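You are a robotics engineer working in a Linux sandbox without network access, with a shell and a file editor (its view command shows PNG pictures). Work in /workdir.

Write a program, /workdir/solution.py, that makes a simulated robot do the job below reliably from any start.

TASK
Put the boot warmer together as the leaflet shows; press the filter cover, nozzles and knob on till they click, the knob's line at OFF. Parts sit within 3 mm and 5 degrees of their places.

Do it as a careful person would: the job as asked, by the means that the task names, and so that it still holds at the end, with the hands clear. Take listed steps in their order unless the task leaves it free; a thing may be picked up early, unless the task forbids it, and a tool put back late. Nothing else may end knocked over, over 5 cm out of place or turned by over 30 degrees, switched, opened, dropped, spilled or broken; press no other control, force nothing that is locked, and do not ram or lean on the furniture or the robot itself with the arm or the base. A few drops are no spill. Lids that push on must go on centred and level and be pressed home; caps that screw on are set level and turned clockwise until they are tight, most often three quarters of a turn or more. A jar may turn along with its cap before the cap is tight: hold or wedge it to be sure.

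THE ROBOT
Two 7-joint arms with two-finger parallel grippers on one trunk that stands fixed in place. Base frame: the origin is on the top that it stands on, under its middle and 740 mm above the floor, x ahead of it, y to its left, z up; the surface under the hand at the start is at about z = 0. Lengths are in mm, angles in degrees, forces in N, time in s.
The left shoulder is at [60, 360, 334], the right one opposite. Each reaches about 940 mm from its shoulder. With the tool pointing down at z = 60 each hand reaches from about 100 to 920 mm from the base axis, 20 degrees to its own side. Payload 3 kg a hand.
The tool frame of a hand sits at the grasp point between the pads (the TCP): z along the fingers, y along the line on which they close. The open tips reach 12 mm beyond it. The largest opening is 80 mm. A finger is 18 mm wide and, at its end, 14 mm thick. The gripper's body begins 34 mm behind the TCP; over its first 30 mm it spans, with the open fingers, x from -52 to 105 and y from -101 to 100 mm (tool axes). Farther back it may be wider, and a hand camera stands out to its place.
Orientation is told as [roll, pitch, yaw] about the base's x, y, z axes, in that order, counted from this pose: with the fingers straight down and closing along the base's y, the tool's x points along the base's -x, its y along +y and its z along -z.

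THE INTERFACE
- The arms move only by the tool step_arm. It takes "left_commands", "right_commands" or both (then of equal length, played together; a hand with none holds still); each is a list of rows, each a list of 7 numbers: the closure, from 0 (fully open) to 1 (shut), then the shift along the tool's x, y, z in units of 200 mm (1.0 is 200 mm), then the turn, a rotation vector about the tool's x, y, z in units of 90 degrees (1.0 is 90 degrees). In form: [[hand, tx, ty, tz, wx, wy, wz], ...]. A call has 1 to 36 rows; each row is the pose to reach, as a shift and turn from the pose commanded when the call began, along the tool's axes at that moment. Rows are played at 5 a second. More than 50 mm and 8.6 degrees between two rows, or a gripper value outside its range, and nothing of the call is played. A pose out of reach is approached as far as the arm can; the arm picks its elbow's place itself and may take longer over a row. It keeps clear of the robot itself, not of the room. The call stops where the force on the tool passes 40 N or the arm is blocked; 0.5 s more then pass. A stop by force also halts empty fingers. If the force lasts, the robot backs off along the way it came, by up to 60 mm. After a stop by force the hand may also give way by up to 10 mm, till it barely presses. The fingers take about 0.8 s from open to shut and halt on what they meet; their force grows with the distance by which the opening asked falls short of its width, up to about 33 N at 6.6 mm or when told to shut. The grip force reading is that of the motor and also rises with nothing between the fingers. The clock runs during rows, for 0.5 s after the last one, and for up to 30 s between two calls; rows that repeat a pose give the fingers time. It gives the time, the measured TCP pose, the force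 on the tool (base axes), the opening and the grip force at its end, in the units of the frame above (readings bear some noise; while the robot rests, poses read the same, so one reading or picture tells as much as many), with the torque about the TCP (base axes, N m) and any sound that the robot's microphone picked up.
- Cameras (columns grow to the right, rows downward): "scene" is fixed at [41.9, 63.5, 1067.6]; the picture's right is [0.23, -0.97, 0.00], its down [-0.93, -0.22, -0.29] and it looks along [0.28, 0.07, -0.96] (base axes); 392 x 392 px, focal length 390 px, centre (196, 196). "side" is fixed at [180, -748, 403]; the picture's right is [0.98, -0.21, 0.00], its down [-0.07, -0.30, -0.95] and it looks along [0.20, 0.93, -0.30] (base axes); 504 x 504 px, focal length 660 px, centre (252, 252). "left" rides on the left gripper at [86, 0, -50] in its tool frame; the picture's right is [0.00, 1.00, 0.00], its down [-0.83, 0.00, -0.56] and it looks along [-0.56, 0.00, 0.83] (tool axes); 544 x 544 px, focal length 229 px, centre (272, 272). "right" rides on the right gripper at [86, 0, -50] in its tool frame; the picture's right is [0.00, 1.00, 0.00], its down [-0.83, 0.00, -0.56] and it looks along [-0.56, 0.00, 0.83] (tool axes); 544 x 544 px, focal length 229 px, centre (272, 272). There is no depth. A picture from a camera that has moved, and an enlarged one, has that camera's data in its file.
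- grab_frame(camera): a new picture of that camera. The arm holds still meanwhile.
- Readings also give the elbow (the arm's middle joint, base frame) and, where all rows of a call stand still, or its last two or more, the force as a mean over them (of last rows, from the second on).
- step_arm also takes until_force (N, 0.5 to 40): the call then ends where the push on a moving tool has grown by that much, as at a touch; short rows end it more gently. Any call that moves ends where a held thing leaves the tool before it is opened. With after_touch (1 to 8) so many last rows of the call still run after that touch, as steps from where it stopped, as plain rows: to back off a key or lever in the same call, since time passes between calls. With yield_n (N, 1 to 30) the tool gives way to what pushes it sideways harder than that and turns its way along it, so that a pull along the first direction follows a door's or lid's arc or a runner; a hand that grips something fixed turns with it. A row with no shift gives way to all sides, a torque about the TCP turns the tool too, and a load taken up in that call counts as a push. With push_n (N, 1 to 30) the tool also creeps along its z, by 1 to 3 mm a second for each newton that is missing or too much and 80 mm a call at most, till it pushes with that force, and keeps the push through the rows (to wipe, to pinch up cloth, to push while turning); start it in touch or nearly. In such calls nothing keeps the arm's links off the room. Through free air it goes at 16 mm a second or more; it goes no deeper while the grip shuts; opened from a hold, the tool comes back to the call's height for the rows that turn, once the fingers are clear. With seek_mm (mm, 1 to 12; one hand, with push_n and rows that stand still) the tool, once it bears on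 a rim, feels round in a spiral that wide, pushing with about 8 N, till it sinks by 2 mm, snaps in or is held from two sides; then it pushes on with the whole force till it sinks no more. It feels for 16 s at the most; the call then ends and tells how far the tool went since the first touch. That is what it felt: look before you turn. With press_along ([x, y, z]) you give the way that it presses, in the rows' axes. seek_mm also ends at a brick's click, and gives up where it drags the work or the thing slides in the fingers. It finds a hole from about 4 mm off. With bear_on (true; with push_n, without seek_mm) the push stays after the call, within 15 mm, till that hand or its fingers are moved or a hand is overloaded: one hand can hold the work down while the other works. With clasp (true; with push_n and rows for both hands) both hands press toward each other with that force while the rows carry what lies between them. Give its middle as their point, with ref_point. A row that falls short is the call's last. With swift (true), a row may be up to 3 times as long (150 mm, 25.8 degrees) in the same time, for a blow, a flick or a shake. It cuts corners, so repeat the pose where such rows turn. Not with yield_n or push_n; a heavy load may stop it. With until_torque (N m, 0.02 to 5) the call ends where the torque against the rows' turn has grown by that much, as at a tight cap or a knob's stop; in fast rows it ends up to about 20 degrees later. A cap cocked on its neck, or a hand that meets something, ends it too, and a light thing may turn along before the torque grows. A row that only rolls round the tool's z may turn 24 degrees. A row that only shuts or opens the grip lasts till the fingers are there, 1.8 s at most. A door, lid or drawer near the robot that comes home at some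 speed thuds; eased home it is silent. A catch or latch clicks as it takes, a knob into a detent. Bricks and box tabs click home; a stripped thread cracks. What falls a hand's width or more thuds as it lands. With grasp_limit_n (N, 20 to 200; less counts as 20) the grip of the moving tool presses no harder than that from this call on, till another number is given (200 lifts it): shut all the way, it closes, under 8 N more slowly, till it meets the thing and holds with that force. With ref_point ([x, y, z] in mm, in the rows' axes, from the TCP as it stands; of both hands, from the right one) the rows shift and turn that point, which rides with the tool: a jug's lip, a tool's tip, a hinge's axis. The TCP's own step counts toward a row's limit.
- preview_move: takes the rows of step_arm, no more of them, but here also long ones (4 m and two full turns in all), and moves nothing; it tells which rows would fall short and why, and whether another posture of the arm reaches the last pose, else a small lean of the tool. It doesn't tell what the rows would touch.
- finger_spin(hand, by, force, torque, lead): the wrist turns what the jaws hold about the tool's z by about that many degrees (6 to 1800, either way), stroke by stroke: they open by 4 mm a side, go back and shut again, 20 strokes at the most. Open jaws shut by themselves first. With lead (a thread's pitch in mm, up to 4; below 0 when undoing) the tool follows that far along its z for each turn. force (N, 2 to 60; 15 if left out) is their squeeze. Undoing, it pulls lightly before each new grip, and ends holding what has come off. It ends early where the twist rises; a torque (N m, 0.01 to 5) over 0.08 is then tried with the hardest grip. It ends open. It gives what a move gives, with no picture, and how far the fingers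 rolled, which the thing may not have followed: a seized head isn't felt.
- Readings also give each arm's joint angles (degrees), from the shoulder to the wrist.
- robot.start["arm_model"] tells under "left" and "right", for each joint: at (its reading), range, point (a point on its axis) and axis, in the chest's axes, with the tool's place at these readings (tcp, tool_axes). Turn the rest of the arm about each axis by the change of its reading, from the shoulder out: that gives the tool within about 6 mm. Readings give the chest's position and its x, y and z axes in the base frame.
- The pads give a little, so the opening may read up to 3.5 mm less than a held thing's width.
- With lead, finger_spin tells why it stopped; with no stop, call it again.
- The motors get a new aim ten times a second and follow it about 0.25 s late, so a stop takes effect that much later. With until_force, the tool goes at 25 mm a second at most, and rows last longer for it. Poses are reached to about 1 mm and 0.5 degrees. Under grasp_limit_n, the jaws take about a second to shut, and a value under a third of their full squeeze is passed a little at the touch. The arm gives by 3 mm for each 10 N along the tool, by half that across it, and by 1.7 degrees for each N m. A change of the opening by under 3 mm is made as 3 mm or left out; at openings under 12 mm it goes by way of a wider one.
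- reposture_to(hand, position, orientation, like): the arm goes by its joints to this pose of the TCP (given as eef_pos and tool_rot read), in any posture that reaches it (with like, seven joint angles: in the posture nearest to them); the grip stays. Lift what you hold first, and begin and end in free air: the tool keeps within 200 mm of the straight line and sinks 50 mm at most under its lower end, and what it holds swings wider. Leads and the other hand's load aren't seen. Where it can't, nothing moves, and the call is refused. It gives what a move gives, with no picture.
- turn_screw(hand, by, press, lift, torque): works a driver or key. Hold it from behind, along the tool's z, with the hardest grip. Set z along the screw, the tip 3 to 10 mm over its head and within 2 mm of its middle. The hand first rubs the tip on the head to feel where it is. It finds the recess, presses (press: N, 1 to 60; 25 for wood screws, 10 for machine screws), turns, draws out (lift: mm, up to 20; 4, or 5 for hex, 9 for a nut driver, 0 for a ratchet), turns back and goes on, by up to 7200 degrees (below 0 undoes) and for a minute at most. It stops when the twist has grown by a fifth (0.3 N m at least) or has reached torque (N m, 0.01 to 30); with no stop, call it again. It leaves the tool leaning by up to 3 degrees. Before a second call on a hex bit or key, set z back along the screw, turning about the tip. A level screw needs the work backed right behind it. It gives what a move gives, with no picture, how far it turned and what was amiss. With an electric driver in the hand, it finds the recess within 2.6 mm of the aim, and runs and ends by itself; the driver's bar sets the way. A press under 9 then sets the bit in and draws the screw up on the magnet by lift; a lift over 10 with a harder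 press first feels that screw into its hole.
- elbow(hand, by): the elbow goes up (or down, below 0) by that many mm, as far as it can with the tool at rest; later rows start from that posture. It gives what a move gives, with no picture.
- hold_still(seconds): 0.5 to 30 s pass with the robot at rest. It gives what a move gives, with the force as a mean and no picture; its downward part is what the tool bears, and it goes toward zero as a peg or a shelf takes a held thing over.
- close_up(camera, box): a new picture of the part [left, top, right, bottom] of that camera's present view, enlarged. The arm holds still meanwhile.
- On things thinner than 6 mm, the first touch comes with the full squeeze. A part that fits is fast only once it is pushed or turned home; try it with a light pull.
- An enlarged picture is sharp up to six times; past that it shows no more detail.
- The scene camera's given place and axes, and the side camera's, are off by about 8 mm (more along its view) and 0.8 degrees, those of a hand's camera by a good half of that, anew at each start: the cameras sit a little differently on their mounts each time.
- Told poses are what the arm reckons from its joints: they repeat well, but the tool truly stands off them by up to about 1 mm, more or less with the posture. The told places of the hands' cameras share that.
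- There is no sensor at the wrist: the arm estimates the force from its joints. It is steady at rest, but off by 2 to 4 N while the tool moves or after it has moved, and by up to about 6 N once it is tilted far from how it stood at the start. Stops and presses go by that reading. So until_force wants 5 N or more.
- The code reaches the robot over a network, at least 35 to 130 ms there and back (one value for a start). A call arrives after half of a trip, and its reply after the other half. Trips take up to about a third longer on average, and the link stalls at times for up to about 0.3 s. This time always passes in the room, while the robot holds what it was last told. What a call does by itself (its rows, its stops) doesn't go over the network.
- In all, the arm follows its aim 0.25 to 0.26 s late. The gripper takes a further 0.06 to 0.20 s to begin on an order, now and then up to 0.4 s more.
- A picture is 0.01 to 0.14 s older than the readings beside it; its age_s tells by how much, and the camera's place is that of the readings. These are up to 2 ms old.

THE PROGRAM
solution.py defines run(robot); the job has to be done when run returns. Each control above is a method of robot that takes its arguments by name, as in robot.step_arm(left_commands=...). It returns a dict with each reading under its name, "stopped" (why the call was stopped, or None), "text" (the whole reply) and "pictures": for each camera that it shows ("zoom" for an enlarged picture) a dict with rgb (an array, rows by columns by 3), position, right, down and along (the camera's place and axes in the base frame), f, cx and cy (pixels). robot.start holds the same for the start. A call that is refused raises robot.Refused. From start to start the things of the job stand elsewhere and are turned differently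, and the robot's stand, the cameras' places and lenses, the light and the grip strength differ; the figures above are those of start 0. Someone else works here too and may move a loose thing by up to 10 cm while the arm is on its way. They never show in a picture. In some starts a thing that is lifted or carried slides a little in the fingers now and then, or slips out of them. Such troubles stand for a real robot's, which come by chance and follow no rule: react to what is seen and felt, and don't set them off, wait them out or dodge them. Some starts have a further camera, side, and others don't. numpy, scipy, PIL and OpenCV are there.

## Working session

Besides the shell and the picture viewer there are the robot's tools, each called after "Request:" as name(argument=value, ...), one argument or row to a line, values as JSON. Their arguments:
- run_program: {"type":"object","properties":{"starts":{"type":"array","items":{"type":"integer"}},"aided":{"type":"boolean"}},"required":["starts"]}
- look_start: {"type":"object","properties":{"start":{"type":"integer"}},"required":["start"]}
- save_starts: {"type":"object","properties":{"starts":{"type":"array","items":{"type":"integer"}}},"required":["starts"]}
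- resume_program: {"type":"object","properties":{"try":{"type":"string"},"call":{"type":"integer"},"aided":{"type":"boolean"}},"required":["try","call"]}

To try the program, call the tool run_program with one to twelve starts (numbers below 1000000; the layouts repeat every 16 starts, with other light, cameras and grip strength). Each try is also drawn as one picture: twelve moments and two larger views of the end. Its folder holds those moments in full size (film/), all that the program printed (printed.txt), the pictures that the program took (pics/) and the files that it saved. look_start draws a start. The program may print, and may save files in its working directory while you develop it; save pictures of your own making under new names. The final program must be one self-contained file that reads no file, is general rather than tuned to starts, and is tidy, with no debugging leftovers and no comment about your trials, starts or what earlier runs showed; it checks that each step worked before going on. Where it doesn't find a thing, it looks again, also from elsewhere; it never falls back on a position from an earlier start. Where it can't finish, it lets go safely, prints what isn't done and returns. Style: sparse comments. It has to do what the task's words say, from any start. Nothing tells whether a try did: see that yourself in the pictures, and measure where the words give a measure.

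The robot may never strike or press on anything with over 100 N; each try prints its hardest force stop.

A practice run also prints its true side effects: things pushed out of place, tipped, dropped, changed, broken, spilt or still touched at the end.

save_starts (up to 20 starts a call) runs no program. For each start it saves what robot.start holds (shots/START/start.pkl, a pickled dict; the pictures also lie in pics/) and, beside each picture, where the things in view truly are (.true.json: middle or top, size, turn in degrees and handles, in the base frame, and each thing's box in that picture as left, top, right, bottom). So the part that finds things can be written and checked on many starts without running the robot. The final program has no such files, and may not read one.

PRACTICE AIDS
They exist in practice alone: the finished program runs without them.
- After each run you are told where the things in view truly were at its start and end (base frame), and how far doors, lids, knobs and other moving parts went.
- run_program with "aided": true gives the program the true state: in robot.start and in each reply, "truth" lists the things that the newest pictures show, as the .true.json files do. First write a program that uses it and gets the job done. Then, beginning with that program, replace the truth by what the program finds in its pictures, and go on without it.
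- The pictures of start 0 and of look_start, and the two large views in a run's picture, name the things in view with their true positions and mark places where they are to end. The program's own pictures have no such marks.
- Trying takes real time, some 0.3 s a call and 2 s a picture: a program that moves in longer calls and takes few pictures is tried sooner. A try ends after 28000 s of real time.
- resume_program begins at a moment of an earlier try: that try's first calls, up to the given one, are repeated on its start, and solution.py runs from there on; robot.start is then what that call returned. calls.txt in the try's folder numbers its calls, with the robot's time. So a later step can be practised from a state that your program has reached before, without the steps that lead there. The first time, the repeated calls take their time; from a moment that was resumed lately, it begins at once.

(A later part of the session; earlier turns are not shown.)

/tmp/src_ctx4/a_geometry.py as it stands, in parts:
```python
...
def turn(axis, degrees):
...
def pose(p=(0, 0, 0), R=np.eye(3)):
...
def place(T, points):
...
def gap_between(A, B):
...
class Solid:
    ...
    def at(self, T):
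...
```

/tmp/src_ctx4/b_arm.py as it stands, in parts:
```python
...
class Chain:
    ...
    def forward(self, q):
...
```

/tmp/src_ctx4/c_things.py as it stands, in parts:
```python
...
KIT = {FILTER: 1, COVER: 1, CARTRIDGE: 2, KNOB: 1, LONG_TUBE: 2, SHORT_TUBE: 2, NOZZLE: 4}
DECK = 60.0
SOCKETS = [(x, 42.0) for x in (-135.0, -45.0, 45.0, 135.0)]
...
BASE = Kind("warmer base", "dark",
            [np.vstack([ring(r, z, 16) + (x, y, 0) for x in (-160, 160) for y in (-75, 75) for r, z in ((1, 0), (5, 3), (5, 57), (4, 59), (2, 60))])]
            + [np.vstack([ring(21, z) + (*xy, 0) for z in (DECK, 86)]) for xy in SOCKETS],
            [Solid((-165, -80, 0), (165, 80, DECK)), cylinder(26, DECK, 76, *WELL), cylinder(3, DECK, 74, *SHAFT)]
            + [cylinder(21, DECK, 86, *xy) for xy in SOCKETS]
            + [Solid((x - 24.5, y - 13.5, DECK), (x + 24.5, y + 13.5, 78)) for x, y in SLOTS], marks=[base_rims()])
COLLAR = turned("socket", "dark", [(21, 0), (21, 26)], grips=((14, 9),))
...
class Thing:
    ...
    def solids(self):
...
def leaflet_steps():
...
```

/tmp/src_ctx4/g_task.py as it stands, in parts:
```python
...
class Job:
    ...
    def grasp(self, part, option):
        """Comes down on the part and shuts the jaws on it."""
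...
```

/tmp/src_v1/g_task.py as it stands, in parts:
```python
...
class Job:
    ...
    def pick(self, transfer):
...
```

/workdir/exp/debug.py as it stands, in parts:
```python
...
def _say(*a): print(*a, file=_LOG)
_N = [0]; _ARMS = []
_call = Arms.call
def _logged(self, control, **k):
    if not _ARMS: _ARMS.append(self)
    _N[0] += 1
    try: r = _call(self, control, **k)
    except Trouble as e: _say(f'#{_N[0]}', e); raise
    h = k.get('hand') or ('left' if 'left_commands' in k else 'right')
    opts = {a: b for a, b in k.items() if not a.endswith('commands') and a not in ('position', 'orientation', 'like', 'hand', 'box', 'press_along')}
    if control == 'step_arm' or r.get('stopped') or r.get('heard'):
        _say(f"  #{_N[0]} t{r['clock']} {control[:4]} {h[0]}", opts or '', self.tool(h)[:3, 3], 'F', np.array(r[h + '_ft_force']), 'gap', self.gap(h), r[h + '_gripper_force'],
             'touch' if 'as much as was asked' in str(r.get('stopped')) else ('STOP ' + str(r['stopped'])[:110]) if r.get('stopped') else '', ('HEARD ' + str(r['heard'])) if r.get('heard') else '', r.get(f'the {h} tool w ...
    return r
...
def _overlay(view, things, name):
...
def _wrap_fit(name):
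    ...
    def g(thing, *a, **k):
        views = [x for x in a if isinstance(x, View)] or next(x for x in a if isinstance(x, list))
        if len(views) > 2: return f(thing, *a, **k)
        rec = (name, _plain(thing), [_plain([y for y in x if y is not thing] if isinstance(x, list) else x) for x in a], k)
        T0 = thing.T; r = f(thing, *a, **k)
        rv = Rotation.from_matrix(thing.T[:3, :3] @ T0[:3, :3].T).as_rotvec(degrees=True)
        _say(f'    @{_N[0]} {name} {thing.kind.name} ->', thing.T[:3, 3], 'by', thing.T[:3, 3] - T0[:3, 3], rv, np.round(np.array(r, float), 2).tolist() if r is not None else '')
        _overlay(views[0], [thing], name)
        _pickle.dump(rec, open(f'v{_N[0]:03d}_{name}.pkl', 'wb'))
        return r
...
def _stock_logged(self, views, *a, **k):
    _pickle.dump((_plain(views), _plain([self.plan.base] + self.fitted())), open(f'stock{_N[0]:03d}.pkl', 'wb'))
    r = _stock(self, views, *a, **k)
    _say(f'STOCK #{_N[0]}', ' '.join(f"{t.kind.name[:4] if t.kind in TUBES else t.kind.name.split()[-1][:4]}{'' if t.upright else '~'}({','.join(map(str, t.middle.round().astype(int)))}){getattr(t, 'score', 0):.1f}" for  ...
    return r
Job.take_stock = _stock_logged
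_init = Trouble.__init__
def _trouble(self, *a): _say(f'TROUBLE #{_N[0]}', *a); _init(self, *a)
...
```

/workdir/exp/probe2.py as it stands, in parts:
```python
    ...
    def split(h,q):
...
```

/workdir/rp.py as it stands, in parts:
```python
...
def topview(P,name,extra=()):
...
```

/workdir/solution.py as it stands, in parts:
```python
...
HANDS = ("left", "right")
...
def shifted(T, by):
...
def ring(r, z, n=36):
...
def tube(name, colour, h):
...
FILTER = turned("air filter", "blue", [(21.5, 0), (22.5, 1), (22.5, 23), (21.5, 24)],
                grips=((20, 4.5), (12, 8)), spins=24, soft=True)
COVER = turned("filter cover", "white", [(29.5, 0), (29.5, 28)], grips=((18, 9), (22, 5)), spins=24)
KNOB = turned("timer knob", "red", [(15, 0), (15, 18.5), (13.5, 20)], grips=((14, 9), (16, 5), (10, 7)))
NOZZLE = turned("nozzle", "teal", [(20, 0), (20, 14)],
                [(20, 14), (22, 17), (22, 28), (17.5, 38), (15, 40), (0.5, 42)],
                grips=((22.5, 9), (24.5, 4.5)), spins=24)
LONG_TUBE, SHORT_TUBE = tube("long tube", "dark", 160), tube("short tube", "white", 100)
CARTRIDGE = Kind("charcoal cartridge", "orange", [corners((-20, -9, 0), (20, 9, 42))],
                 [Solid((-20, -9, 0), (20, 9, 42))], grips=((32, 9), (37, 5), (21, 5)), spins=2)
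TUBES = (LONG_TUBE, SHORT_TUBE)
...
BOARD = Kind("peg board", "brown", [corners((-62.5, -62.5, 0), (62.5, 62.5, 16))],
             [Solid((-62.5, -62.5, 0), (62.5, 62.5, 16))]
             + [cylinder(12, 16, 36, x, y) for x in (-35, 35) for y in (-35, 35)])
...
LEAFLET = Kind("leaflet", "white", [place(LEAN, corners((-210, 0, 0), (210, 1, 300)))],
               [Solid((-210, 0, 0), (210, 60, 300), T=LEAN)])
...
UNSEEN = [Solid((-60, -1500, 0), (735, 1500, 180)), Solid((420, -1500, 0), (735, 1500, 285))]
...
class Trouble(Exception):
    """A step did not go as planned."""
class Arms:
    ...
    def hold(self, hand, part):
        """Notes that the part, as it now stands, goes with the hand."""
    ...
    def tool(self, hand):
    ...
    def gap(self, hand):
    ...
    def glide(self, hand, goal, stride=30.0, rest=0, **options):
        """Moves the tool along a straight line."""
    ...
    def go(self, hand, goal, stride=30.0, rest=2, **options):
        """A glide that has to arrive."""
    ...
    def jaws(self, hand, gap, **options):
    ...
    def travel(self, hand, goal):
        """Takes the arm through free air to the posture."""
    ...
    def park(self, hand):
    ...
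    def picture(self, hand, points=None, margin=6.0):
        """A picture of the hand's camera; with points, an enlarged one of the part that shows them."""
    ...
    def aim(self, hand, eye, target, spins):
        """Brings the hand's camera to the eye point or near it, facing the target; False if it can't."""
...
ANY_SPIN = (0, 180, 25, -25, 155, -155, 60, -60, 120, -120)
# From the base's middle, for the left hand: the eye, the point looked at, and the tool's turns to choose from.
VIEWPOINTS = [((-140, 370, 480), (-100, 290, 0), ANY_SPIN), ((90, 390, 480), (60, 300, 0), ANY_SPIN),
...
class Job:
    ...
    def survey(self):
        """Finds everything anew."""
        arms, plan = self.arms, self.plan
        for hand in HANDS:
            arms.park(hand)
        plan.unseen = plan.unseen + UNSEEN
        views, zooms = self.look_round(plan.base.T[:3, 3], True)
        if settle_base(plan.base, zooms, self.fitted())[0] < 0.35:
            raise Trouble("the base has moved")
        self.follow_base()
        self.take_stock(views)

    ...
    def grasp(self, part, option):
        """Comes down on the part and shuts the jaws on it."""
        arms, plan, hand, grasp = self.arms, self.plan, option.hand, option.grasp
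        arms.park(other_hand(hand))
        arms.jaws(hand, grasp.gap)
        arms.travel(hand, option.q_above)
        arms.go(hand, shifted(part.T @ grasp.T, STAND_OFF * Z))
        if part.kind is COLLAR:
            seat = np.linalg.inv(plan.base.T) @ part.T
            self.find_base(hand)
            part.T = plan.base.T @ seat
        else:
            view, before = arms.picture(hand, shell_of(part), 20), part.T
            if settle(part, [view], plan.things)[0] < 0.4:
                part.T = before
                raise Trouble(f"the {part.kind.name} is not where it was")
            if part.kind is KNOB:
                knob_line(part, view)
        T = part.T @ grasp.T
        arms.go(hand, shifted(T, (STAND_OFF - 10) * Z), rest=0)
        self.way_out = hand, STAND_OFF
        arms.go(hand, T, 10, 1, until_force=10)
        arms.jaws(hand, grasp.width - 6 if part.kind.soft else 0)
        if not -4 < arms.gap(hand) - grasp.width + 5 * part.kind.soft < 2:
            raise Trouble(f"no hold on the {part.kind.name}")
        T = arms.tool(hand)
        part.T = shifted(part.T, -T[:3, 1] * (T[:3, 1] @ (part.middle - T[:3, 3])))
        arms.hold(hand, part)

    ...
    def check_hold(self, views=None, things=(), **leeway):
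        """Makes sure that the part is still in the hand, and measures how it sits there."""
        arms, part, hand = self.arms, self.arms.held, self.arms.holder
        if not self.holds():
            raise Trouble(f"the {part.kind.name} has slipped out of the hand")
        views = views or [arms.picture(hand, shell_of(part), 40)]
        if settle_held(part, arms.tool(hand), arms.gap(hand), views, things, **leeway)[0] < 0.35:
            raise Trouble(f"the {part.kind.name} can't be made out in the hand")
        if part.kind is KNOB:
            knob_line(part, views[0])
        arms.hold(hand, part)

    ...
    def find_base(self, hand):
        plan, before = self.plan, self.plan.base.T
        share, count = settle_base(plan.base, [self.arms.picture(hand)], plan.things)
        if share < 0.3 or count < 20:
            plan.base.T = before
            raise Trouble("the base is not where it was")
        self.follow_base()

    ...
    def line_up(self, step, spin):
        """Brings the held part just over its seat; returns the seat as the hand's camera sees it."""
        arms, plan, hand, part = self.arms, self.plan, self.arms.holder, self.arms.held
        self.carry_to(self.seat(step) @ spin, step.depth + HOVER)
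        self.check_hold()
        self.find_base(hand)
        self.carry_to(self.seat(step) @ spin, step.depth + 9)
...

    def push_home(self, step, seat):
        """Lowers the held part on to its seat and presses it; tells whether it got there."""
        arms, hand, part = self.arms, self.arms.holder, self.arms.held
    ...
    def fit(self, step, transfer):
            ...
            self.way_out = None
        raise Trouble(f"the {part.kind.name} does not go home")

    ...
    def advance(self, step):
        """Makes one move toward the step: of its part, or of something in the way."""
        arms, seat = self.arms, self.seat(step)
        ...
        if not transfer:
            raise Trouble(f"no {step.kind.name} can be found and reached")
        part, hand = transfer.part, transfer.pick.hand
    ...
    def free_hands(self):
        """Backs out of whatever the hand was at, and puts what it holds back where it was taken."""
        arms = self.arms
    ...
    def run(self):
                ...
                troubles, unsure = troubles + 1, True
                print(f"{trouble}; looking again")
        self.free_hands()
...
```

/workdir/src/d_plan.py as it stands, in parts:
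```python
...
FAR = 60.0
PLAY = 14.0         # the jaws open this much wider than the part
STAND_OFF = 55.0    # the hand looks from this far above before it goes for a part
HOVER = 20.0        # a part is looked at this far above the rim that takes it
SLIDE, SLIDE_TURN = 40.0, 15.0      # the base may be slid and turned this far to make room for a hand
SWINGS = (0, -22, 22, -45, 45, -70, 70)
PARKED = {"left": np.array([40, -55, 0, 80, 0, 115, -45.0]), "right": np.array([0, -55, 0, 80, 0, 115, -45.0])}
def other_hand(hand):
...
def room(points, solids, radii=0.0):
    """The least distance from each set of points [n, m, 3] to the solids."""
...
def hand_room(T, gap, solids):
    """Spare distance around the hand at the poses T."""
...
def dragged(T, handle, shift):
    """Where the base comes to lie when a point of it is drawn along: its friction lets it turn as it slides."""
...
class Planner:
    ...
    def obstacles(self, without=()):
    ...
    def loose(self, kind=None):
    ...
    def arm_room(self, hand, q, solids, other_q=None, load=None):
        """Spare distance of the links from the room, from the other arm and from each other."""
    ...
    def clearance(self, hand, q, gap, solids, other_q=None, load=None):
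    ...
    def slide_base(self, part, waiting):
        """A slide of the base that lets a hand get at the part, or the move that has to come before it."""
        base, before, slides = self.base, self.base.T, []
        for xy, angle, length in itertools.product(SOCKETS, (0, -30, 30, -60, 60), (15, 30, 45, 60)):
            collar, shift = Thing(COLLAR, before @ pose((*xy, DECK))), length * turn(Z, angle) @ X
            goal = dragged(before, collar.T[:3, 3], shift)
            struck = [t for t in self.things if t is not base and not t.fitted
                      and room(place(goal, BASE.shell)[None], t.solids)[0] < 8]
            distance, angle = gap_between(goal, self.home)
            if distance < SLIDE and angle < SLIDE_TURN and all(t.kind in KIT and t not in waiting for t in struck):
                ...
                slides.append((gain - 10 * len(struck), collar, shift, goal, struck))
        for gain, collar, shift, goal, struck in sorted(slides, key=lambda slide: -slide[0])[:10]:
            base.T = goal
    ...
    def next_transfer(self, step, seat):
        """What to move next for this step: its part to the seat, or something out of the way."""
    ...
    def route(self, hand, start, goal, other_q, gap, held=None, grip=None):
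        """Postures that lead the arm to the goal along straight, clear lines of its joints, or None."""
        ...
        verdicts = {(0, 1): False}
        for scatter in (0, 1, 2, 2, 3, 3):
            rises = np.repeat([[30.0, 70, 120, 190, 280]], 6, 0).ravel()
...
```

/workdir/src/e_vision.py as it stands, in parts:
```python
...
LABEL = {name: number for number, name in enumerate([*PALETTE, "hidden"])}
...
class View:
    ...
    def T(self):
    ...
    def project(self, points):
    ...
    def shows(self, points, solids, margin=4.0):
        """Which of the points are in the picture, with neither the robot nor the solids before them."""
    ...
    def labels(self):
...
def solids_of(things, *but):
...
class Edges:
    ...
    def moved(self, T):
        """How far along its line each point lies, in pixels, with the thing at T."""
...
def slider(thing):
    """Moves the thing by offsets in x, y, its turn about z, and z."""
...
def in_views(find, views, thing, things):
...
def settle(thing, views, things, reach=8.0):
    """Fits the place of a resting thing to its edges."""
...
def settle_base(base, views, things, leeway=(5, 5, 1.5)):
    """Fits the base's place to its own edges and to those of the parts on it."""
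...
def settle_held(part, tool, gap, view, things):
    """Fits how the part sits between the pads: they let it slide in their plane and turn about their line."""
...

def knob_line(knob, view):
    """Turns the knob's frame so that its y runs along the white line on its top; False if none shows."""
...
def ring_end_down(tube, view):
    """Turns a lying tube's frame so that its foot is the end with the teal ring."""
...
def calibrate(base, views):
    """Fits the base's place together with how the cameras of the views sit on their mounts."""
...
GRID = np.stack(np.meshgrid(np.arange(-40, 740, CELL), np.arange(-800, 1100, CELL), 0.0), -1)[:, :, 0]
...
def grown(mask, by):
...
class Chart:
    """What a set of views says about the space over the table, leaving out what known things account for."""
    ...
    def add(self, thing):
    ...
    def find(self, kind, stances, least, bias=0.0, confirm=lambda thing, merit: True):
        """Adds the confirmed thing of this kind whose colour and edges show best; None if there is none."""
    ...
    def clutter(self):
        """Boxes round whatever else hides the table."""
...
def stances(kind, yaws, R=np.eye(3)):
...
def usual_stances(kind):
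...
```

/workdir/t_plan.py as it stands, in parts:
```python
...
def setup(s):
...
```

```bash
cd /workdir && export OMP_NUM_THREADS=1; tail -1 /tmp/plan_a.txt | cut -c1-600; cat > /tmp/t3.py <<'E'
import sys; sys.path.insert(0,'/workdir')
from t_plan import *
P,base=setup(8); st=leaflet_steps()[0]; r=P.next_transfer(st,base.T@st.seat); h=r.pick.hand; part=r.part
print(part.middle,r.pick.q_above,r.put.q_above)
load=place(np.linalg.inv(r.pick.grasp.T),part.kind.shell); solids=P.obstacles((part,))
q=np.linspace(r.pick.q_above,r.put.q_above,12)
print(P.clearance(h,q,45,solids,None,load)); print(P.arm_room(h,q,solids)); print(hand_room(P.chains[h].forward(q),45,solids)); print(P.chains[h].forward(q)[:,:3,3])
print([ (t.kind.name,t.middle) for t in P.things if np.linalg.norm(t.middle-part.middle)<250])
for i in range(3): print(P.route(h,r.pick.q_above,r.put.q_above,PARKED[other_hand(h)],45,part,np.linalg.inv(r.pick.grasp.T)))
E
python3 /tmp/t3.py
```

```text
== 9: SLIDE [45.  0.] [40.  8.] l c7 True | filt r22.5 c21 | cove r-15 c13 | cart l15 c10 | cart l-15 c16 | knob r0 c7 | tube l0 c1 | tube l45 c10 | tube l30 c7 | tube l75 c20 | nozz l0 c4 | nozz r0 c6 | nozz l15 c6 | nozz l30 c9 |  67
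[125. 171.  12.] [  40.6   28.6   37.3  132.4  -67.8   22.  -103.3] [ 62.5  27.6  -3.  110.8  -7.2  55.  -24.5]
[ 24.    6.6 -11.  -12.7 -15.8 -17.  -15.1  -1.7  -7.5  -0.4   9.2  18.8]
[24.  11.1 13.8 12.7  3.1  3.5  9.7 23.1 41.2 54.  54.  54. ]
[ 36.    6.6 -11.  -12.7 -15.8 -17.  -15.1  -1.7   6.4  11.3  17.3  18.8]
[[124.  169.3  82.2]
 [156.8 171.   78.3]
 [188.2 170.2  76. ]
 [217.8 167.2  75.3]
 [245.2 162.6  76.2]
 [270.2 156.9  78.7]
 [292.6 150.6  82.7]
 [312.4 144.2  88.1]
 [329.6 138.2  94.9]
 [344.2 133.1 103.1]
 [356.5 129.1 112.5]
 [366.5 126.7 123.2]]
[('air filter', array([125., 171.,  12.])), ('charcoal cartridge', array([199., 272.,  21.])), ('filter cover', array([219.,  49.,  14.])), ('long tube', array([233., 189.,  80.])), ('long tube', array([266., 344.,  80.])), ('timer knob', array([175., -59.,  10.]))]
[array([  11.1,    6.3,   54.8,  145.3,  -45.9,   28.4, -139.6]), array([ 52.1,  15. ,  15.2, 117.6, -21.4,  55.9, -59.1]), array([ 62.5,  27.6,  -3. , 110.8,  -7.2,  55. , -24.5])]
None
[array([  27.3,   18.9,   48.4,  135.6,  -48.1,   23.7, -123.4]), array([ 33. , -33.5,  27.2, 149.6,  -8. , 105.3, -83. ]), array([ 62.5,  27.6,  -3. , 110.8,  -7.2,  55. , -24.5])]
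```

```bash
cd /workdir && export OMP_NUM_THREADS=1; sed -i 's/for scatter in (0, 1, 2, 2, 3, 3):/for scatter in (0, *(1, 2, 2, 3, 3) * 3):/' src/d_plan.py; sed -i 's/^for i in range(3): print(\(.*\))$/for i in range(10):\n    t0=time.time(); x=\1; print(x and len(x),round(time.time()-t0,1),end="; ")/' /tmp/t3.py; python3 /tmp/t3.py | tail -1; cat /tmp/plan_a.txt | tail -1 | cut -c1-700
```

```text
3 1.8; 3 7.1; 3 2.8; 3 2.4; 2 1.3; 3 1.9; 3 2.0; 3 4.6; 3 2.0; 4 1.8; == 9: SLIDE [45.  0.] [40.  8.] l c7 True | filt r22.5 c21 | cove r-15 c13 | cart l15 c10 | cart l-15 c16 | knob r0 c7 | tube l0 c1 | tube l45 c10 | tube l30 c7 | tube l75 c20 | nozz l0 c4 | nozz r0 c6 | nozz l15 c6 | nozz l30 c9 |  67
```

```bash
cd /workdir && ps aux | grep t_plan | head -3; cat /tmp/plan_a.txt | cut -c1-700 | tail -2
```

```text
agent     5242  0.0  0.0   4320  2648 ?        S    05:27   0:00 grep t_plan
== 5: cart ASIDE[483. 369.][ 400. -149.] l0 c13 | SLIDE [ 39.  -22.5] [34. 11.] r c6 True | filt ASIDE[186. 305.][180.  -9.] r-30 c25 | filt r0 c8 | cove r0 c6 | cart r0 c5 | cart l45 c20 | knob r0 c10 | tube l30 c9 | tube l60 c20 | tube l0 c2 | tube r-15 c7 | nozz r0 c3 | nozz l0 c4 | nozz r0 c4 | nozz l15 c6 |  61
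== 9: SLIDE [45.  0.] [40.  8.] l c7 True | filt r22.5 c21 | cove r-15 c13 | cart l15 c10 | cart l-15 c16 | knob r0 c7 | tube l0 c1 | tube l45 c10 | tube l30 c7 | tube l75 c20 | nozz l0 c4 | nozz r0 c6 | nozz l15 c6 | nozz l30 c9 |  67
```

```bash
cd /workdir && export OMP_NUM_THREADS=1; sleep 20; tail -1 /tmp/plan_a.txt | cut -c1-800; pkill -f t_plan.py; cat > /tmp/t4.py <<'E'
import sys; sys.path.insert(0,'/workdir')
from t_plan import *
from rp import topview
P,base=setup(10); topview(P,'/tmp/a.png')
t0=time.time()
def wrap(n):
    f=getattr(Planner,n)
    def g(self,part,*a,**k):
        t=time.time(); r=f(self,part,*a,**k)
        print(n,part.kind.name,part.middle,[x.kind.name for x in r] if isinstance(r,list) else r and 'T',round(time.time()-t,1),flush=True); return r
    setattr(Planner,n,g)
for n in ('in_the_way','set_aside','slide_base','make_way'): wrap(n)
st=leaflet_steps()[0]
for i in range(3):
    r=P.next_transfer(st,base.T@st.seat); print('=>',r and (r.part.kind.name,r.part.middle,r.goal[:3,3]))
    if r.part.kind is COLLAR: base.T=dragged(base.T,r.part.T[:3,3],r.goal[:3,3]-r.part.T[:3,3])
    else: r.part.T=r.goal
E
timeout 100 python3 /tmp/t4.py | head -60
```

```text
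== 10: air filter FAIL[207. 335.  12.] | cove r15 c8 | cart l60 c23 | tube ASIDE[162. 541.][560. 655.] l30 c9 | tube ASIDE[125. 469.][200. -85.] l60 c20 | tube ASIDE[206. 617.][580. -85.] l15 c5 | cart ASIDE[181. 478.][220. 595.] l60 c31 | cart l30 c13 | knob r0 c8 | tube l0 c2 | tube l0 c2 | tube r0 c2 | tube l15 c11 | nozz l0 c3 | nozz r0 c4 | nozz r-15 c7 | nozz l30 c9 |  121
in_the_way air filter [207. 335.  12.] [] 0.5
in_the_way air filter [207. 335.  12.] None 0.9
in_the_way air filter [207. 335.  12.] None 1.4
in_the_way air filter [207. 335.  12.] None 1.4
in_the_way air filter [207. 335.  12.] None 1.3
in_the_way air filter [207. 335.  12.] None 1.1
in_the_way air filter [207. 335.  12.] None 1.2
in_the_way air filter [207. 335.  12.] None 1.1
in_the_way air filter [207. 335.  12.] None 1.2
in_the_way air filter [207. 335.  12.] None 1.1
in_the_way air filter [207. 335.  12.] None 1.1
in_the_way air filter [207. 335.  12.] None 1.1
slide_base air filter [207. 335.  12.] None 12.0
make_way air filter [207. 335.  12.] None 12.9
=> NoneTraceback (most recent call last):
  File "/tmp/t4.py", line 16, in <module>
    if r.part.kind is COLLAR: base.T=dragged(base.T,r.part.T[:3,3],r.goal[:3,3]-r.part.T[:3,3])
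       ^^^^^^
AttributeError: 'NoneType' object has no attribute 'part'
```

View /tmp/a.png

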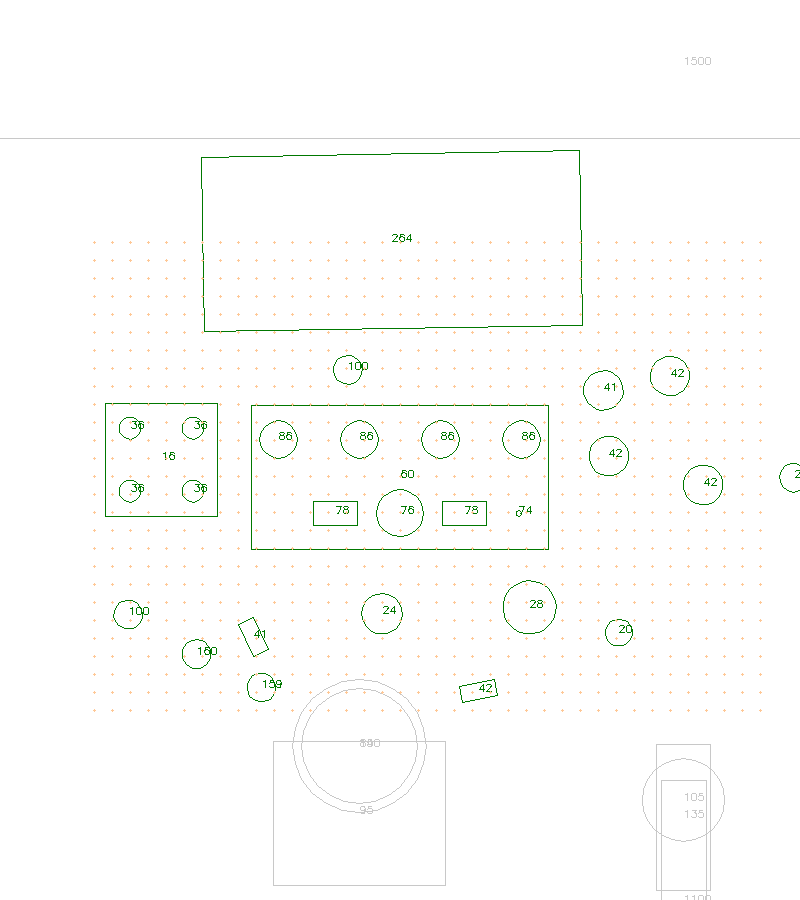

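```bash
cd /workdir && export OMP_NUM_THREADS=1; sed -i 's/SLIDE, SLIDE_TURN = 40.0, 15.0 /SLIDE, SLIDE_TURN = 46.0, 15.0 /; s/(0, -30, 30, -60, 60), (15, 30, 45, 60))/(0, -15, 15, -35, 35, -60, 60), range(10, 75, 8))/' src/d_plan.py
python3 - <<'E'
s=open('/workdir/src/d_plan.py').read()
a=s.index("        for xy, angle, length in itertools.product(SOCKETS"); b=s.index("        for gain, collar, shift, goal, struck in sorted")
s=s[:a]+'''        for xy, angle in itertools.product(SOCKETS, (0, -15, 15, -35, 35, -60, 60)):
            collar, longest = Thing(COLLAR, before @ pose((*xy, DECK))), {}
            for shift in np.outer(range(8, 80, 3), turn(Z, angle) @ X):
                goal = dragged(before, collar.T[:3, 3], shift)
                struck = [t for t in self.things if t is not base and not t.fitted
                          and room(place(goal, BASE.shell)[None], t.solids)[0] < 8]
                distance, spin = gap_between(goal, self.home)
                if distance > SLIDE or spin > SLIDE_TURN or any(t.kind not in KIT or t in waiting for t in struck):
                    break
                gain = BASE.solids[0].at(goal).distance(part.middle) - 6 * len(struck)
                longest[len(struck)] = gain, collar, shift, goal, struck
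            slides += longest.values()
'''+s[b:]
open('/workdir/src/d_plan.py','w').write(s)
E
timeout 200 python3 /tmp/t4.py | head -60
```

```text
in_the_way air filter [207. 335.  12.] [] 0.5
in_the_way air filter [207. 335.  12.] None 0.9
in_the_way air filter [207. 335.  12.] [] 0.5
in_the_way short tube [478. 373.  50.] [] 0.3
set_aside short tube [478. 373.  50.] T 0.5
make_way short tube [478. 373.  50.] T 0.7
slide_base air filter [207. 335.  12.] T 2.0
make_way air filter [207. 335.  12.] T 2.9
=> ('short tube', array([478., 373.,  50.]), array([580., 655.,   0.]))
in_the_way air filter [207. 335.  12.] [] 0.4
in_the_way air filter [207. 335.  12.] None 0.9
in_the_way air filter [207. 335.  12.] [] 0.5
slide_base air filter [207. 335.  12.] T 1.6
make_way air filter [207. 335.  12.] T 2.5
=> ('socket', array([400.5, 360. ,  73. ]), array([451.7, 346.3,  60. ]))
in_the_way air filter [207. 335.  12.] [] 0.6
in_the_way air filter [207. 335.  12.] [] 0.5
set_aside air filter [207. 335.  12.] T 4.1
make_way air filter [207. 335.  12.] T 4.6
=> ('air filter', array([207., 335.,  12.]), array([260.,  15.,   0.]))
```

```bash
cd /workdir && python3 - <<'E'
s=open('/workdir/src/d_plan.py').read()
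s=s.replace('''                struck = [t for t in self.things if t is not base and not t.fitted
                          and room(place(goal, BASE.shell)[None], t.solids)[0] < 8]
                distance, spin = gap_between(goal, self.home)
                if distance > SLIDE or spin > SLIDE_TURN or any(t.kind not in KIT or t in waiting for t in struck):
                    break
''','''                struck = [t for t in self.things if t is not base and not t.fitted and strikes(goal, t.solids)]
                distance, spin = gap_between(goal, self.home)
                if (distance > SLIDE or spin > SLIDE_TURN or strikes(goal, self.unseen)
                        or any(t.kind not in KIT or t in waiting for t in struck)):
                    break
''')
s=s.replace('''        base, before, slides = self.base, self.base.T, []
''','''        base, before, slides = self.base, self.base.T, []

        def strikes(goal, solids):
            now, then = room(place(np.array([before, goal]), BASE.shell), solids)
            return then < min(now - 1, 8)

''')
open('/workdir/src/d_plan.py','w').write(s)
E
cat > src/g_task.py <<'E'
# ---------------------------------------------------------------- the job

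ANY_SPIN = (0, 180, 25, -25, 155, -155, 60, -60, 120, -120)
# From the base's middle, for the left hand: the eye, the point looked at, and the tool's turns to choose from.
VIEWPOINTS = [((-140, 370, 480), (-100, 290, 0), ANY_SPIN), ((-40, 560, 440), (-40, 370, 0), ANY_SPIN),
              ((90, 390, 480), (60, 300, 0), ANY_SPIN), ((70, 40, 450), (35, 12, 0), (0, 20, -20, 180)),
              ((-110, 90, 420), (-55, 27, 0), (70, 90, 50, 110, -70, -90))]
SEARCH_ORDER = (NOZZLE, FILTER, CARTRIDGE, KNOB, LONG_TUBE, COVER, SHORT_TUBE)


def shell_of(thing):
    return place(thing.T, np.vstack(thing.kind.pieces))


class Job:
    def __init__(self, robot):
        self.arms = Arms(robot)
        self.plan = self.arms.plan
        self.steps = leaflet_steps()
        self.way_out = None     # the hand that is down among the things, and how far it has to rise
        self.origin = None      # where the part in the hand was taken, and how
        self.doubted = []       # places of things that seemed to have been moved

    def seat(self, step):
        return self.plan.base.T @ step.seat

    def fitted(self):
        return [step.part for step in self.steps if step.part]

    def move_base(self, T):
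        self.plan.base.T = T
        for step in self.steps:
            if step.part:
                step.part.T = self.seat(step)

    # ------------------------------------------------------------ looking

    def look_round(self, middle, close=False):
        """Pictures from both hands all round the place; with close, enlarged ones of the base too."""
        views, zooms = [], []
        for hand, side in zip(HANDS, (1, -1)):
            for eye, target, spins in VIEWPOINTS:
                if self.arms.aim(hand, middle + np.multiply(eye, (1, side, 1)), middle + np.multiply(target, (1, side, 1)),
                                 side * np.array(spins)):
                    views.append(self.arms.picture(hand))
                    if close and eye[1] < 200:
                        zooms.append(self.arms.picture(hand, shell_of(self.plan.base)))
        return views, zooms

    def begin(self):
        arms, plan = self.arms, self.plan
        for hand in HANDS:
            arms.glide(hand, shifted(arms.tool(hand), 120 * Z))
        for hand in HANDS:
            arms.park(hand)
        plan.base = Chart([arms.picture("scene")]).find(BASE, usual_stances(BASE), 0.4)
        for _ in range(3):
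            if plan.base:
                views, zooms = self.look_round(plan.base.T[:3, 3], True)
                if calibrate(plan.base, zooms + views) > 0.5:
                    plan.home = plan.base.T
                    return self.take_stock(views, zooms)
            for camera in arms.cameras.values():
                camera.error = np.zeros(6)
            plan.base = Chart(self.look_round(400 * X)[0], plan.fixtures).find(BASE, usual_stances(BASE), 0.4)
        raise Trouble("the warmer's base can't be made out")

    def survey(self):
        """Finds everything anew."""
        arms, plan, base = self.arms, self.plan, self.plan.base
        for hand in HANDS:
            arms.park(hand)
        plan.unseen = plan.unseen + UNSEEN
        views, zooms = self.look_round(base.T[:3, 3], True)
        found = Chart(views, plan.fixtures).find(BASE, stances(BASE, range(-40, 41, 4), base.T[:3, :3]), 0.3)
        fits, before = [], base.T
        for T in [before] + ([found.T] if found else []):
            self.move_base(T)
            fits.append((settle_base(base, zooms, self.fitted(), (8, 8, 2))[0], base.T))
        share, T = max(fits, key=lambda fit: fit[0])
        self.move_base(T if share > 0.4 else before)
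        if share <= 0.4:
            raise Trouble("the warmer's base can't be made out")
        if gap_between(T, before)[0] > 10:
            plan.home = T
        self.take_stock(views, zooms)

    def take_stock(self, views, zooms):
        plan = self.plan
        chart = Chart(views, plan.fixtures)
        for thing in (plan.base, *self.fitted()):
            chart.add(thing)
        plan.things = chart.things
        step = next((step for step in self.steps if not step.part), None)
        if step and self.fitted() and (part := self.on_seat(step, zooms)):
            chart.add(part)
        away = np.linalg.norm(GRID - plan.base.T[:3, 3], axis=-1)
        bias = -np.maximum(away - 350, 0) / 700
        chart.find(LEAFLET, usual_stances(LEAFLET), 0.05, bias)
        chart.find(BOARD, usual_stances(BOARD), 0.4, bias)
        for kind in SEARCH_ORDER:
            for _ in range(KIT[kind] - sum(thing.kind is kind for thing in chart.things)):
                if not chart.find(kind, usual_stances(kind), 0.1, bias, self.confirm):
                    break
        plan.unseen = chart.clutter()
        plan.bare_table = GRID[::5, ::5][(chart.wood & grown(chart.table, -45) & (away < 480))[::5, ::5]]

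    def on_seat(self, step, views):
        """The part that the views show on the step's seat, if any."""
        part = Thing(step.kind, self.seat(step))
        share, _ = adjust(part, in_views(all_edges, views, part, self.plan.things), slider(part), (1.5, 1.5, 2, 5), (8, 2, 1))
        return part if share > 0.55 and shows_colour(part, views, self.plan.things) else None

    def confirm(self, part, merit):
        """Takes a close look at a part that is doubtful or has to be turned a certain way."""
        if merit > 1.1 and part.upright and part.kind is not KNOB:
            return True
        for hand in sorted(HANDS, key=lambda h: abs(np.linalg.norm(part.middle - self.plan.chains[h].shoulder) - 450)):
            if self.arms.aim(hand, part.middle * (1, 1, 0) + 380 * Z, part.middle, ANY_SPIN):
                view = self.arms.picture(hand, shell_of(part))
                share, _ = settle(part, [view], self.plan.things)
                if part.kind is KNOB:
                    return knob_line(part, view)
                if not part.upright:
                    ring_end_down(part, view)
                return share + merit / 2 > 0.9
        return merit > 0.9

    def watch(self, hand):
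        """Makes sure that the things which the hand's camera shows near it have not been moved."""
        plan, view = self.plan, self.arms.picture(hand)
        for thing in (plan.base, *plan.loose()):
            near = room(self.arms.tool(hand)[None, None, :3, 3], thing.solids, 140.0)[0] < FAR
            if near and all(np.linalg.norm(thing.middle - place_) > 10 for place_ in self.doubted):
                before = thing.T
                share, sought = (settle_base if thing is plan.base else settle)(thing, [view], plan.things)
                thing.T = before
                if share < 0.3 and sought > 40:
                    self.doubted.append(thing.middle)
                    raise Trouble(f"the {thing.kind.name} seems to have been moved")

    def find_base(self, hand):
        plan, before = self.plan, self.plan.base.T
        share, sought = settle_base(plan.base, [self.arms.picture(hand)], plan.things)
        if share < 0.42 or sought < 40:
            plan.base.T = before
            raise Trouble("the base is not where it was")
        self.move_base(plan.base.T)

    # ------------------------------------------------------------ handling

    def grasp(self, part, option):
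        """Comes down on the part and shuts the jaws on it."""
        arms, plan, hand, grasp = self.arms, self.plan, option.hand, option.grasp
        arms.park(other_hand(hand))
        arms.jaws(hand, grasp.gap)
        arms.travel(hand, option.q_above)
        arms.go(hand, shifted(part.T @ grasp.T, STAND_OFF * Z))
        self.watch(hand)
        if part.kind is COLLAR:
            seat = np.linalg.inv(plan.base.T) @ part.T
            self.find_base(hand)
            part.T = plan.base.T @ seat
        else:
            view, before = arms.picture(hand, shell_of(part), 20), part.T
            if settle(part, [view], plan.things)[0] < 0.4:
                part.T = before
                raise Trouble(f"the {part.kind.name} is not where it was")
            if part.kind is KNOB:
                knob_line(part, view)
        T = part.T @ grasp.T
        plan.shunned.append((hand, T))
        arms.go(hand, shifted(T, (STAND_OFF - 10) * Z), rest=0)
        self.way_out = hand, STAND_OFF
        arms.go(hand, T, 10, 1, until_force=10)
        arms.jaws(hand, 0, grasp_limit_n=20 if part.kind.soft else 200)
        if not -4 - 22 * part.kind.soft < arms.gap(hand) - grasp.width < 2:
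            raise Trouble(f"no hold on the {part.kind.name}")
        plan.shunned.pop()
        T = arms.tool(hand)
        part.T = shifted(part.T, -T[:3, 1] * (T[:3, 1] @ (part.middle - T[:3, 3])))
        arms.hold(hand, part)

    def holds(self):
        arms = self.arms
        if arms.held and arms.gap(arms.holder) < 10:
            arms.held = None
        return arms.held is not None

    def check_hold(self, view=None):
        """Makes sure that the part is still in the hand, and measures how it sits there."""
        arms, part, hand = self.arms, self.arms.held, self.arms.holder
        if not self.holds():
            raise Trouble(f"the {part.kind.name} has slipped out of the hand")
        view, before = view or arms.picture(hand, shell_of(part), 40), part.T
        if settle_held(part, arms.tool(hand), arms.gap(hand), view, self.plan.things) < 0.3:
            part.T = before
            raise Trouble(f"the {part.kind.name} can't be made out in the hand")
        if part.kind is KNOB:
            knob_line(part, view)
        arms.hold(hand, part)

    def let_go(self, hand, gap, rise):
        self.arms.held = None
        self.arms.jaws(hand, gap)
        self.arms.glide(hand, shifted(self.arms.tool(hand), rise * Z), 15)
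        self.way_out = None

    def carry_to(self, T, rise, **options):
        self.arms.go(self.arms.holder, shifted(T @ np.linalg.inv(self.arms.grip), rise * Z), **options)

    def sight_seat(self, step, views):
        """The step's seat as these views show it: on the base, or for a nozzle on its tube."""
        plan, seat = self.plan, self.seat(step)
        host = plan.base
        if step.kind is NOZZLE:
            host = min((t for t in self.fitted() if t.kind in TUBES), key=lambda t: np.linalg.norm((t.T - seat)[:2, 3]))
        before = host.T
        share, _ = (settle_base(host, views, plan.things, (1.5, 1.5, 0.3, 1.5)) if host is plan.base
                    else settle(host, views, plan.things, 4))
        seen, host.T = host.T @ np.linalg.inv(before) @ seat, before
        return seen if share > 0.4 else seat

    def line_up(self, step, spin):
        """Brings the held part just over its seat; returns the seat as the hand's camera sees it."""
        arms, hand, part = self.arms, self.arms.holder, self.arms.held
        self.carry_to(self.seat(step) @ spin, step.depth + HOVER)
        self.check_hold()
        self.find_base(hand)
        self.carry_to(self.seat(step) @ spin, step.depth + 9)
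        mouth = place(self.seat(step), ring(32, step.depth))
        views = [arms.picture(hand, np.vstack([mouth, shell_of(part)])), arms.picture(hand)]
        self.check_hold(views[0])
        seat = self.sight_seat(step, views) @ spin
        self.carry_to(seat, step.depth + 4)
        if np.linalg.norm((part.T - seat)[:2, 3]) > 0.5:
            self.carry_to(seat, step.depth + 2)
        return seat

    def push_home(self, step, seat):
        """Lowers the held part on to its seat and presses it; tells whether it got there."""
        arms, hand, part = self.arms, self.arms.holder, self.arms.held
        down, mouth = (-Z @ arms.tool(hand)[:3, :3]).tolist(), max(step.depth - 4, 8)

        def height():
            return part.T[2, 3] - seat[2, 3] if self.holds() else np.nan

        arms.sounds = ""
        arms.glide(hand, shifted(seat @ np.linalg.inv(arms.grip), -5 * Z), 3, until_force=8)
        if height() > mouth:
            arms.glide(hand, arms.tool(hand), rest=8, push_n=10, seek_mm=3, press_along=down)
        if (-7 if step.clicks else 2) < height() < mouth:
            arms.glide(hand, arms.tool(hand), rest=8, push_n=29 if step.clicks else 15, press_along=down)
        if step.clicks and "snap" not in arms.sounds and height() < mouth:
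            arms.glide(hand, shifted(arms.tool(hand), -12 * Z), 1)
        if step.clicks:
            return "snap" in arms.sounds
        self.check_hold()
        return height() < 2.5 + 2 * part.kind.soft

    def fit(self, step, transfer):
        arms, part, hand = self.arms, transfer.part, transfer.pick.hand
        for _ in range(3):
            seat = self.line_up(step, transfer.spin)
            self.way_out = hand, step.depth + HOVER
            if self.push_home(step, seat):
                self.let_go(hand, transfer.put.grasp.gap, step.depth + HOVER)
                part.T = self.seat(step)
                if not step.clicks and not self.stays(step, part, hand):
                    raise Trouble(f"the {part.kind.name} does not sit in its place")
                step.part, part.fitted = part, True
                return
            arms.glide(hand, shifted(arms.tool(hand), (seat[2, 3] + step.depth + HOVER - part.T[2, 3]) * Z), 10)
            self.way_out = None
        raise Trouble(f"the {part.kind.name} does not go home")

    def stays(self, step, part, hand):
        view = self.arms.picture(hand, shell_of(part), 20)
        share, _ = adjust(part, in_views(all_edges, [view], part, self.plan.things), slider(part), (1, 1, 1, 4), (6, 2, 1))
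        height, part.T = (part.T - self.seat(step))[2, 3], self.seat(step)
        return share > 0.3 and height < 4

    def put_down(self, goal, option):
        arms, part, hand = self.arms, self.arms.held, option.hand
        self.carry_to(goal, 10, stride=15)
        self.way_out = hand, STAND_OFF
        arms.glide(hand, shifted(goal @ np.linalg.inv(arms.grip), -8 * Z), 3, until_force=6)
        part.T = shifted(goal, (part.T - goal)[:3, 3] * (1, 1, 0))
        self.let_go(hand, option.grasp.gap, STAND_OFF)

    def slide(self, transfer):
        arms, plan, collar, hand = self.arms, self.plan, transfer.part, transfer.pick.hand
        before = collar.T[:3, 3]
        arms.glide(hand, shifted(arms.tool(hand), (transfer.goal[:3, 3] - before) * (1, 1, 0)), 3, 2, until_force=38)
        self.move_base(dragged(plan.base.T, before, collar.T[:3, 3] - before))
        self.let_go(hand, transfer.pick.grasp.gap, STAND_OFF)
        self.find_base(hand)

    def advance(self, step):
        """Makes one move toward the step: of its part, or of something in the way."""
        arms, seat = self.arms, self.seat(step)
        transfer = self.plan.next_transfer(step, seat) if self.plan.loose(step.kind) else None
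        if not transfer:
            self.plan.shunned.clear()
            raise Trouble(f"no {step.kind.name} can be found and reached")
        part, hand = transfer.part, transfer.pick.hand
        self.grasp(part, transfer.pick)
        if part.kind is COLLAR:
            return self.slide(transfer)
        self.origin = part.T, transfer.pick
        arms.go(hand, shifted(arms.tool(hand), STAND_OFF * Z), 15)
        self.way_out = None
        self.check_hold()
        arms.travel(hand, transfer.put.q_above)
        if transfer.goal is seat:
            self.fit(step, transfer)
        else:
            self.check_hold()
            self.put_down(transfer.goal @ transfer.spin, transfer.put)

    def free_hands(self):
        """Backs out of whatever the hand was at, and puts what it holds back where it was taken."""
        arms = self.arms
        if self.way_out:
            (hand, rise), self.way_out = self.way_out, None
            if not self.holds() and arms.reading[hand + "_gripper_force"] > 1:
                arms.jaws(hand, arms.gap(hand) + PLAY)
            arms.glide(hand, shifted(arms.tool(hand), rise * Z), 15)
        if self.holds():
            arms.travel(arms.holder, self.origin[1].q_above)
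            self.put_down(*self.origin)

    def complete(self, step):
        """Works at the step till it is done; after any trouble it looks at everything again."""
        troubles, unsure = 0, False
        while not step.part:
            try:
                if unsure:
                    self.free_hands()
                    self.survey()
                    unsure = False
                self.advance(step)
            except Trouble as trouble:
                troubles, unsure = troubles + 1, True
                if troubles > 5:
                    raise
                print(f"{trouble}; looking again")

    def run(self):
        try:
            self.begin()
            for step in self.steps:
                self.complete(step)
        except Trouble as trouble:
            print(f"stopped: {trouble}")
            print("not fitted: " + ", ".join(step.kind.name for step in self.steps if not step.part))
        try:
            self.free_hands()
            for hand in HANDS:
                self.arms.park(hand)
        except Trouble as trouble:
            print(f"the hands are not clear: {trouble}")


def run(robot):
    Job(robot).run()
E
python3 - <<'E'
s=open('/workdir/src/e_vision.py').read()
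s=s.replace('''def knob_line(''','''def shows_colour(thing, views, things):
    """Whether most of what the views show of the thing has its colour."""
    points, colours = place(thing.T, 0.8 * thing.kind.shell + 0.2 * thing.kind.middle), []
    for view in views:
        pixels = view.project(points[view.shows(points, solids_of(things, thing))]).astype(int)
        colours += list(view.labels[pixels[:, 1], pixels[:, 0]] == LABEL[thing.kind.colour])
    return len(colours) > 5 and np.mean(colours) > 0.5


def knob_line(''')
open('/workdir/src/e_vision.py','w').write(s)
s=open('/workdir/exp/debug.py').read()
s=s.replace("_N = [0]; _ARMS = []","_N = [0]; _ARMS = []\n_print = print\ndef _say(*a): _print(*a, file=_LOG)\ndef print(*a):\n    _say('PRINT', *a)\n    if not str(a[0]).endswith('looking again'): _print(*a)")
s=s.replace("{getattr(t, 'score', 0):.1f}","")
s=s.replace("_init = Trouble.__init__",'''_confirm = Job.confirm
def _confirm_logged(self, part, merit):
    n = _N[0]; r = _confirm(self, part, merit)
    if _N[0] > n: _say('  confirm', part.kind.name, part.middle, round(merit, 2), r)
    return r
Job.confirm = _confirm_logged
_stays = Job.stays
def _stays_logged(self, *a):
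    global adjust
    f = adjust
    def g(thing, *b, **k):
        T0 = thing.T; r = f(thing, *b, **k); _say('    stays', thing.kind.name, thing.T[:3, 3] - T0[:3, 3], np.round(r, 2).tolist()); return r
    adjust = g
    try: return _stays(self, *a)
    finally: adjust = f
Job.stays = _stays_logged
_init = Trouble.__init__''')
s=s.replace("        _overlay(views[0], [thing], name)\n        _pickle.dump(rec, open(f'v{_N[0]:03d}_{name}.pkl', 'wb'))","        tag = f'{name}_{thing.kind.name.split()[-1][:4]}'\n        _overlay(views[0], [thing], tag)\n        _pickle.dump(rec, open(f'v{_N[0]:03d}_{tag}.pkl', 'wb'))")
open('/workdir/exp/debug.py','w').write(s)
E
./build.sh exp/debug.py && python3 -c "import solution" && python3 -m pyflakes solution.py 2>/dev/null | head; df -h /workdir | tail -1; du -sh runs; rm -f debug.txt
```

```text
/dev/vda        252G  3.1G   79G   4% /
1.4G	runs
```

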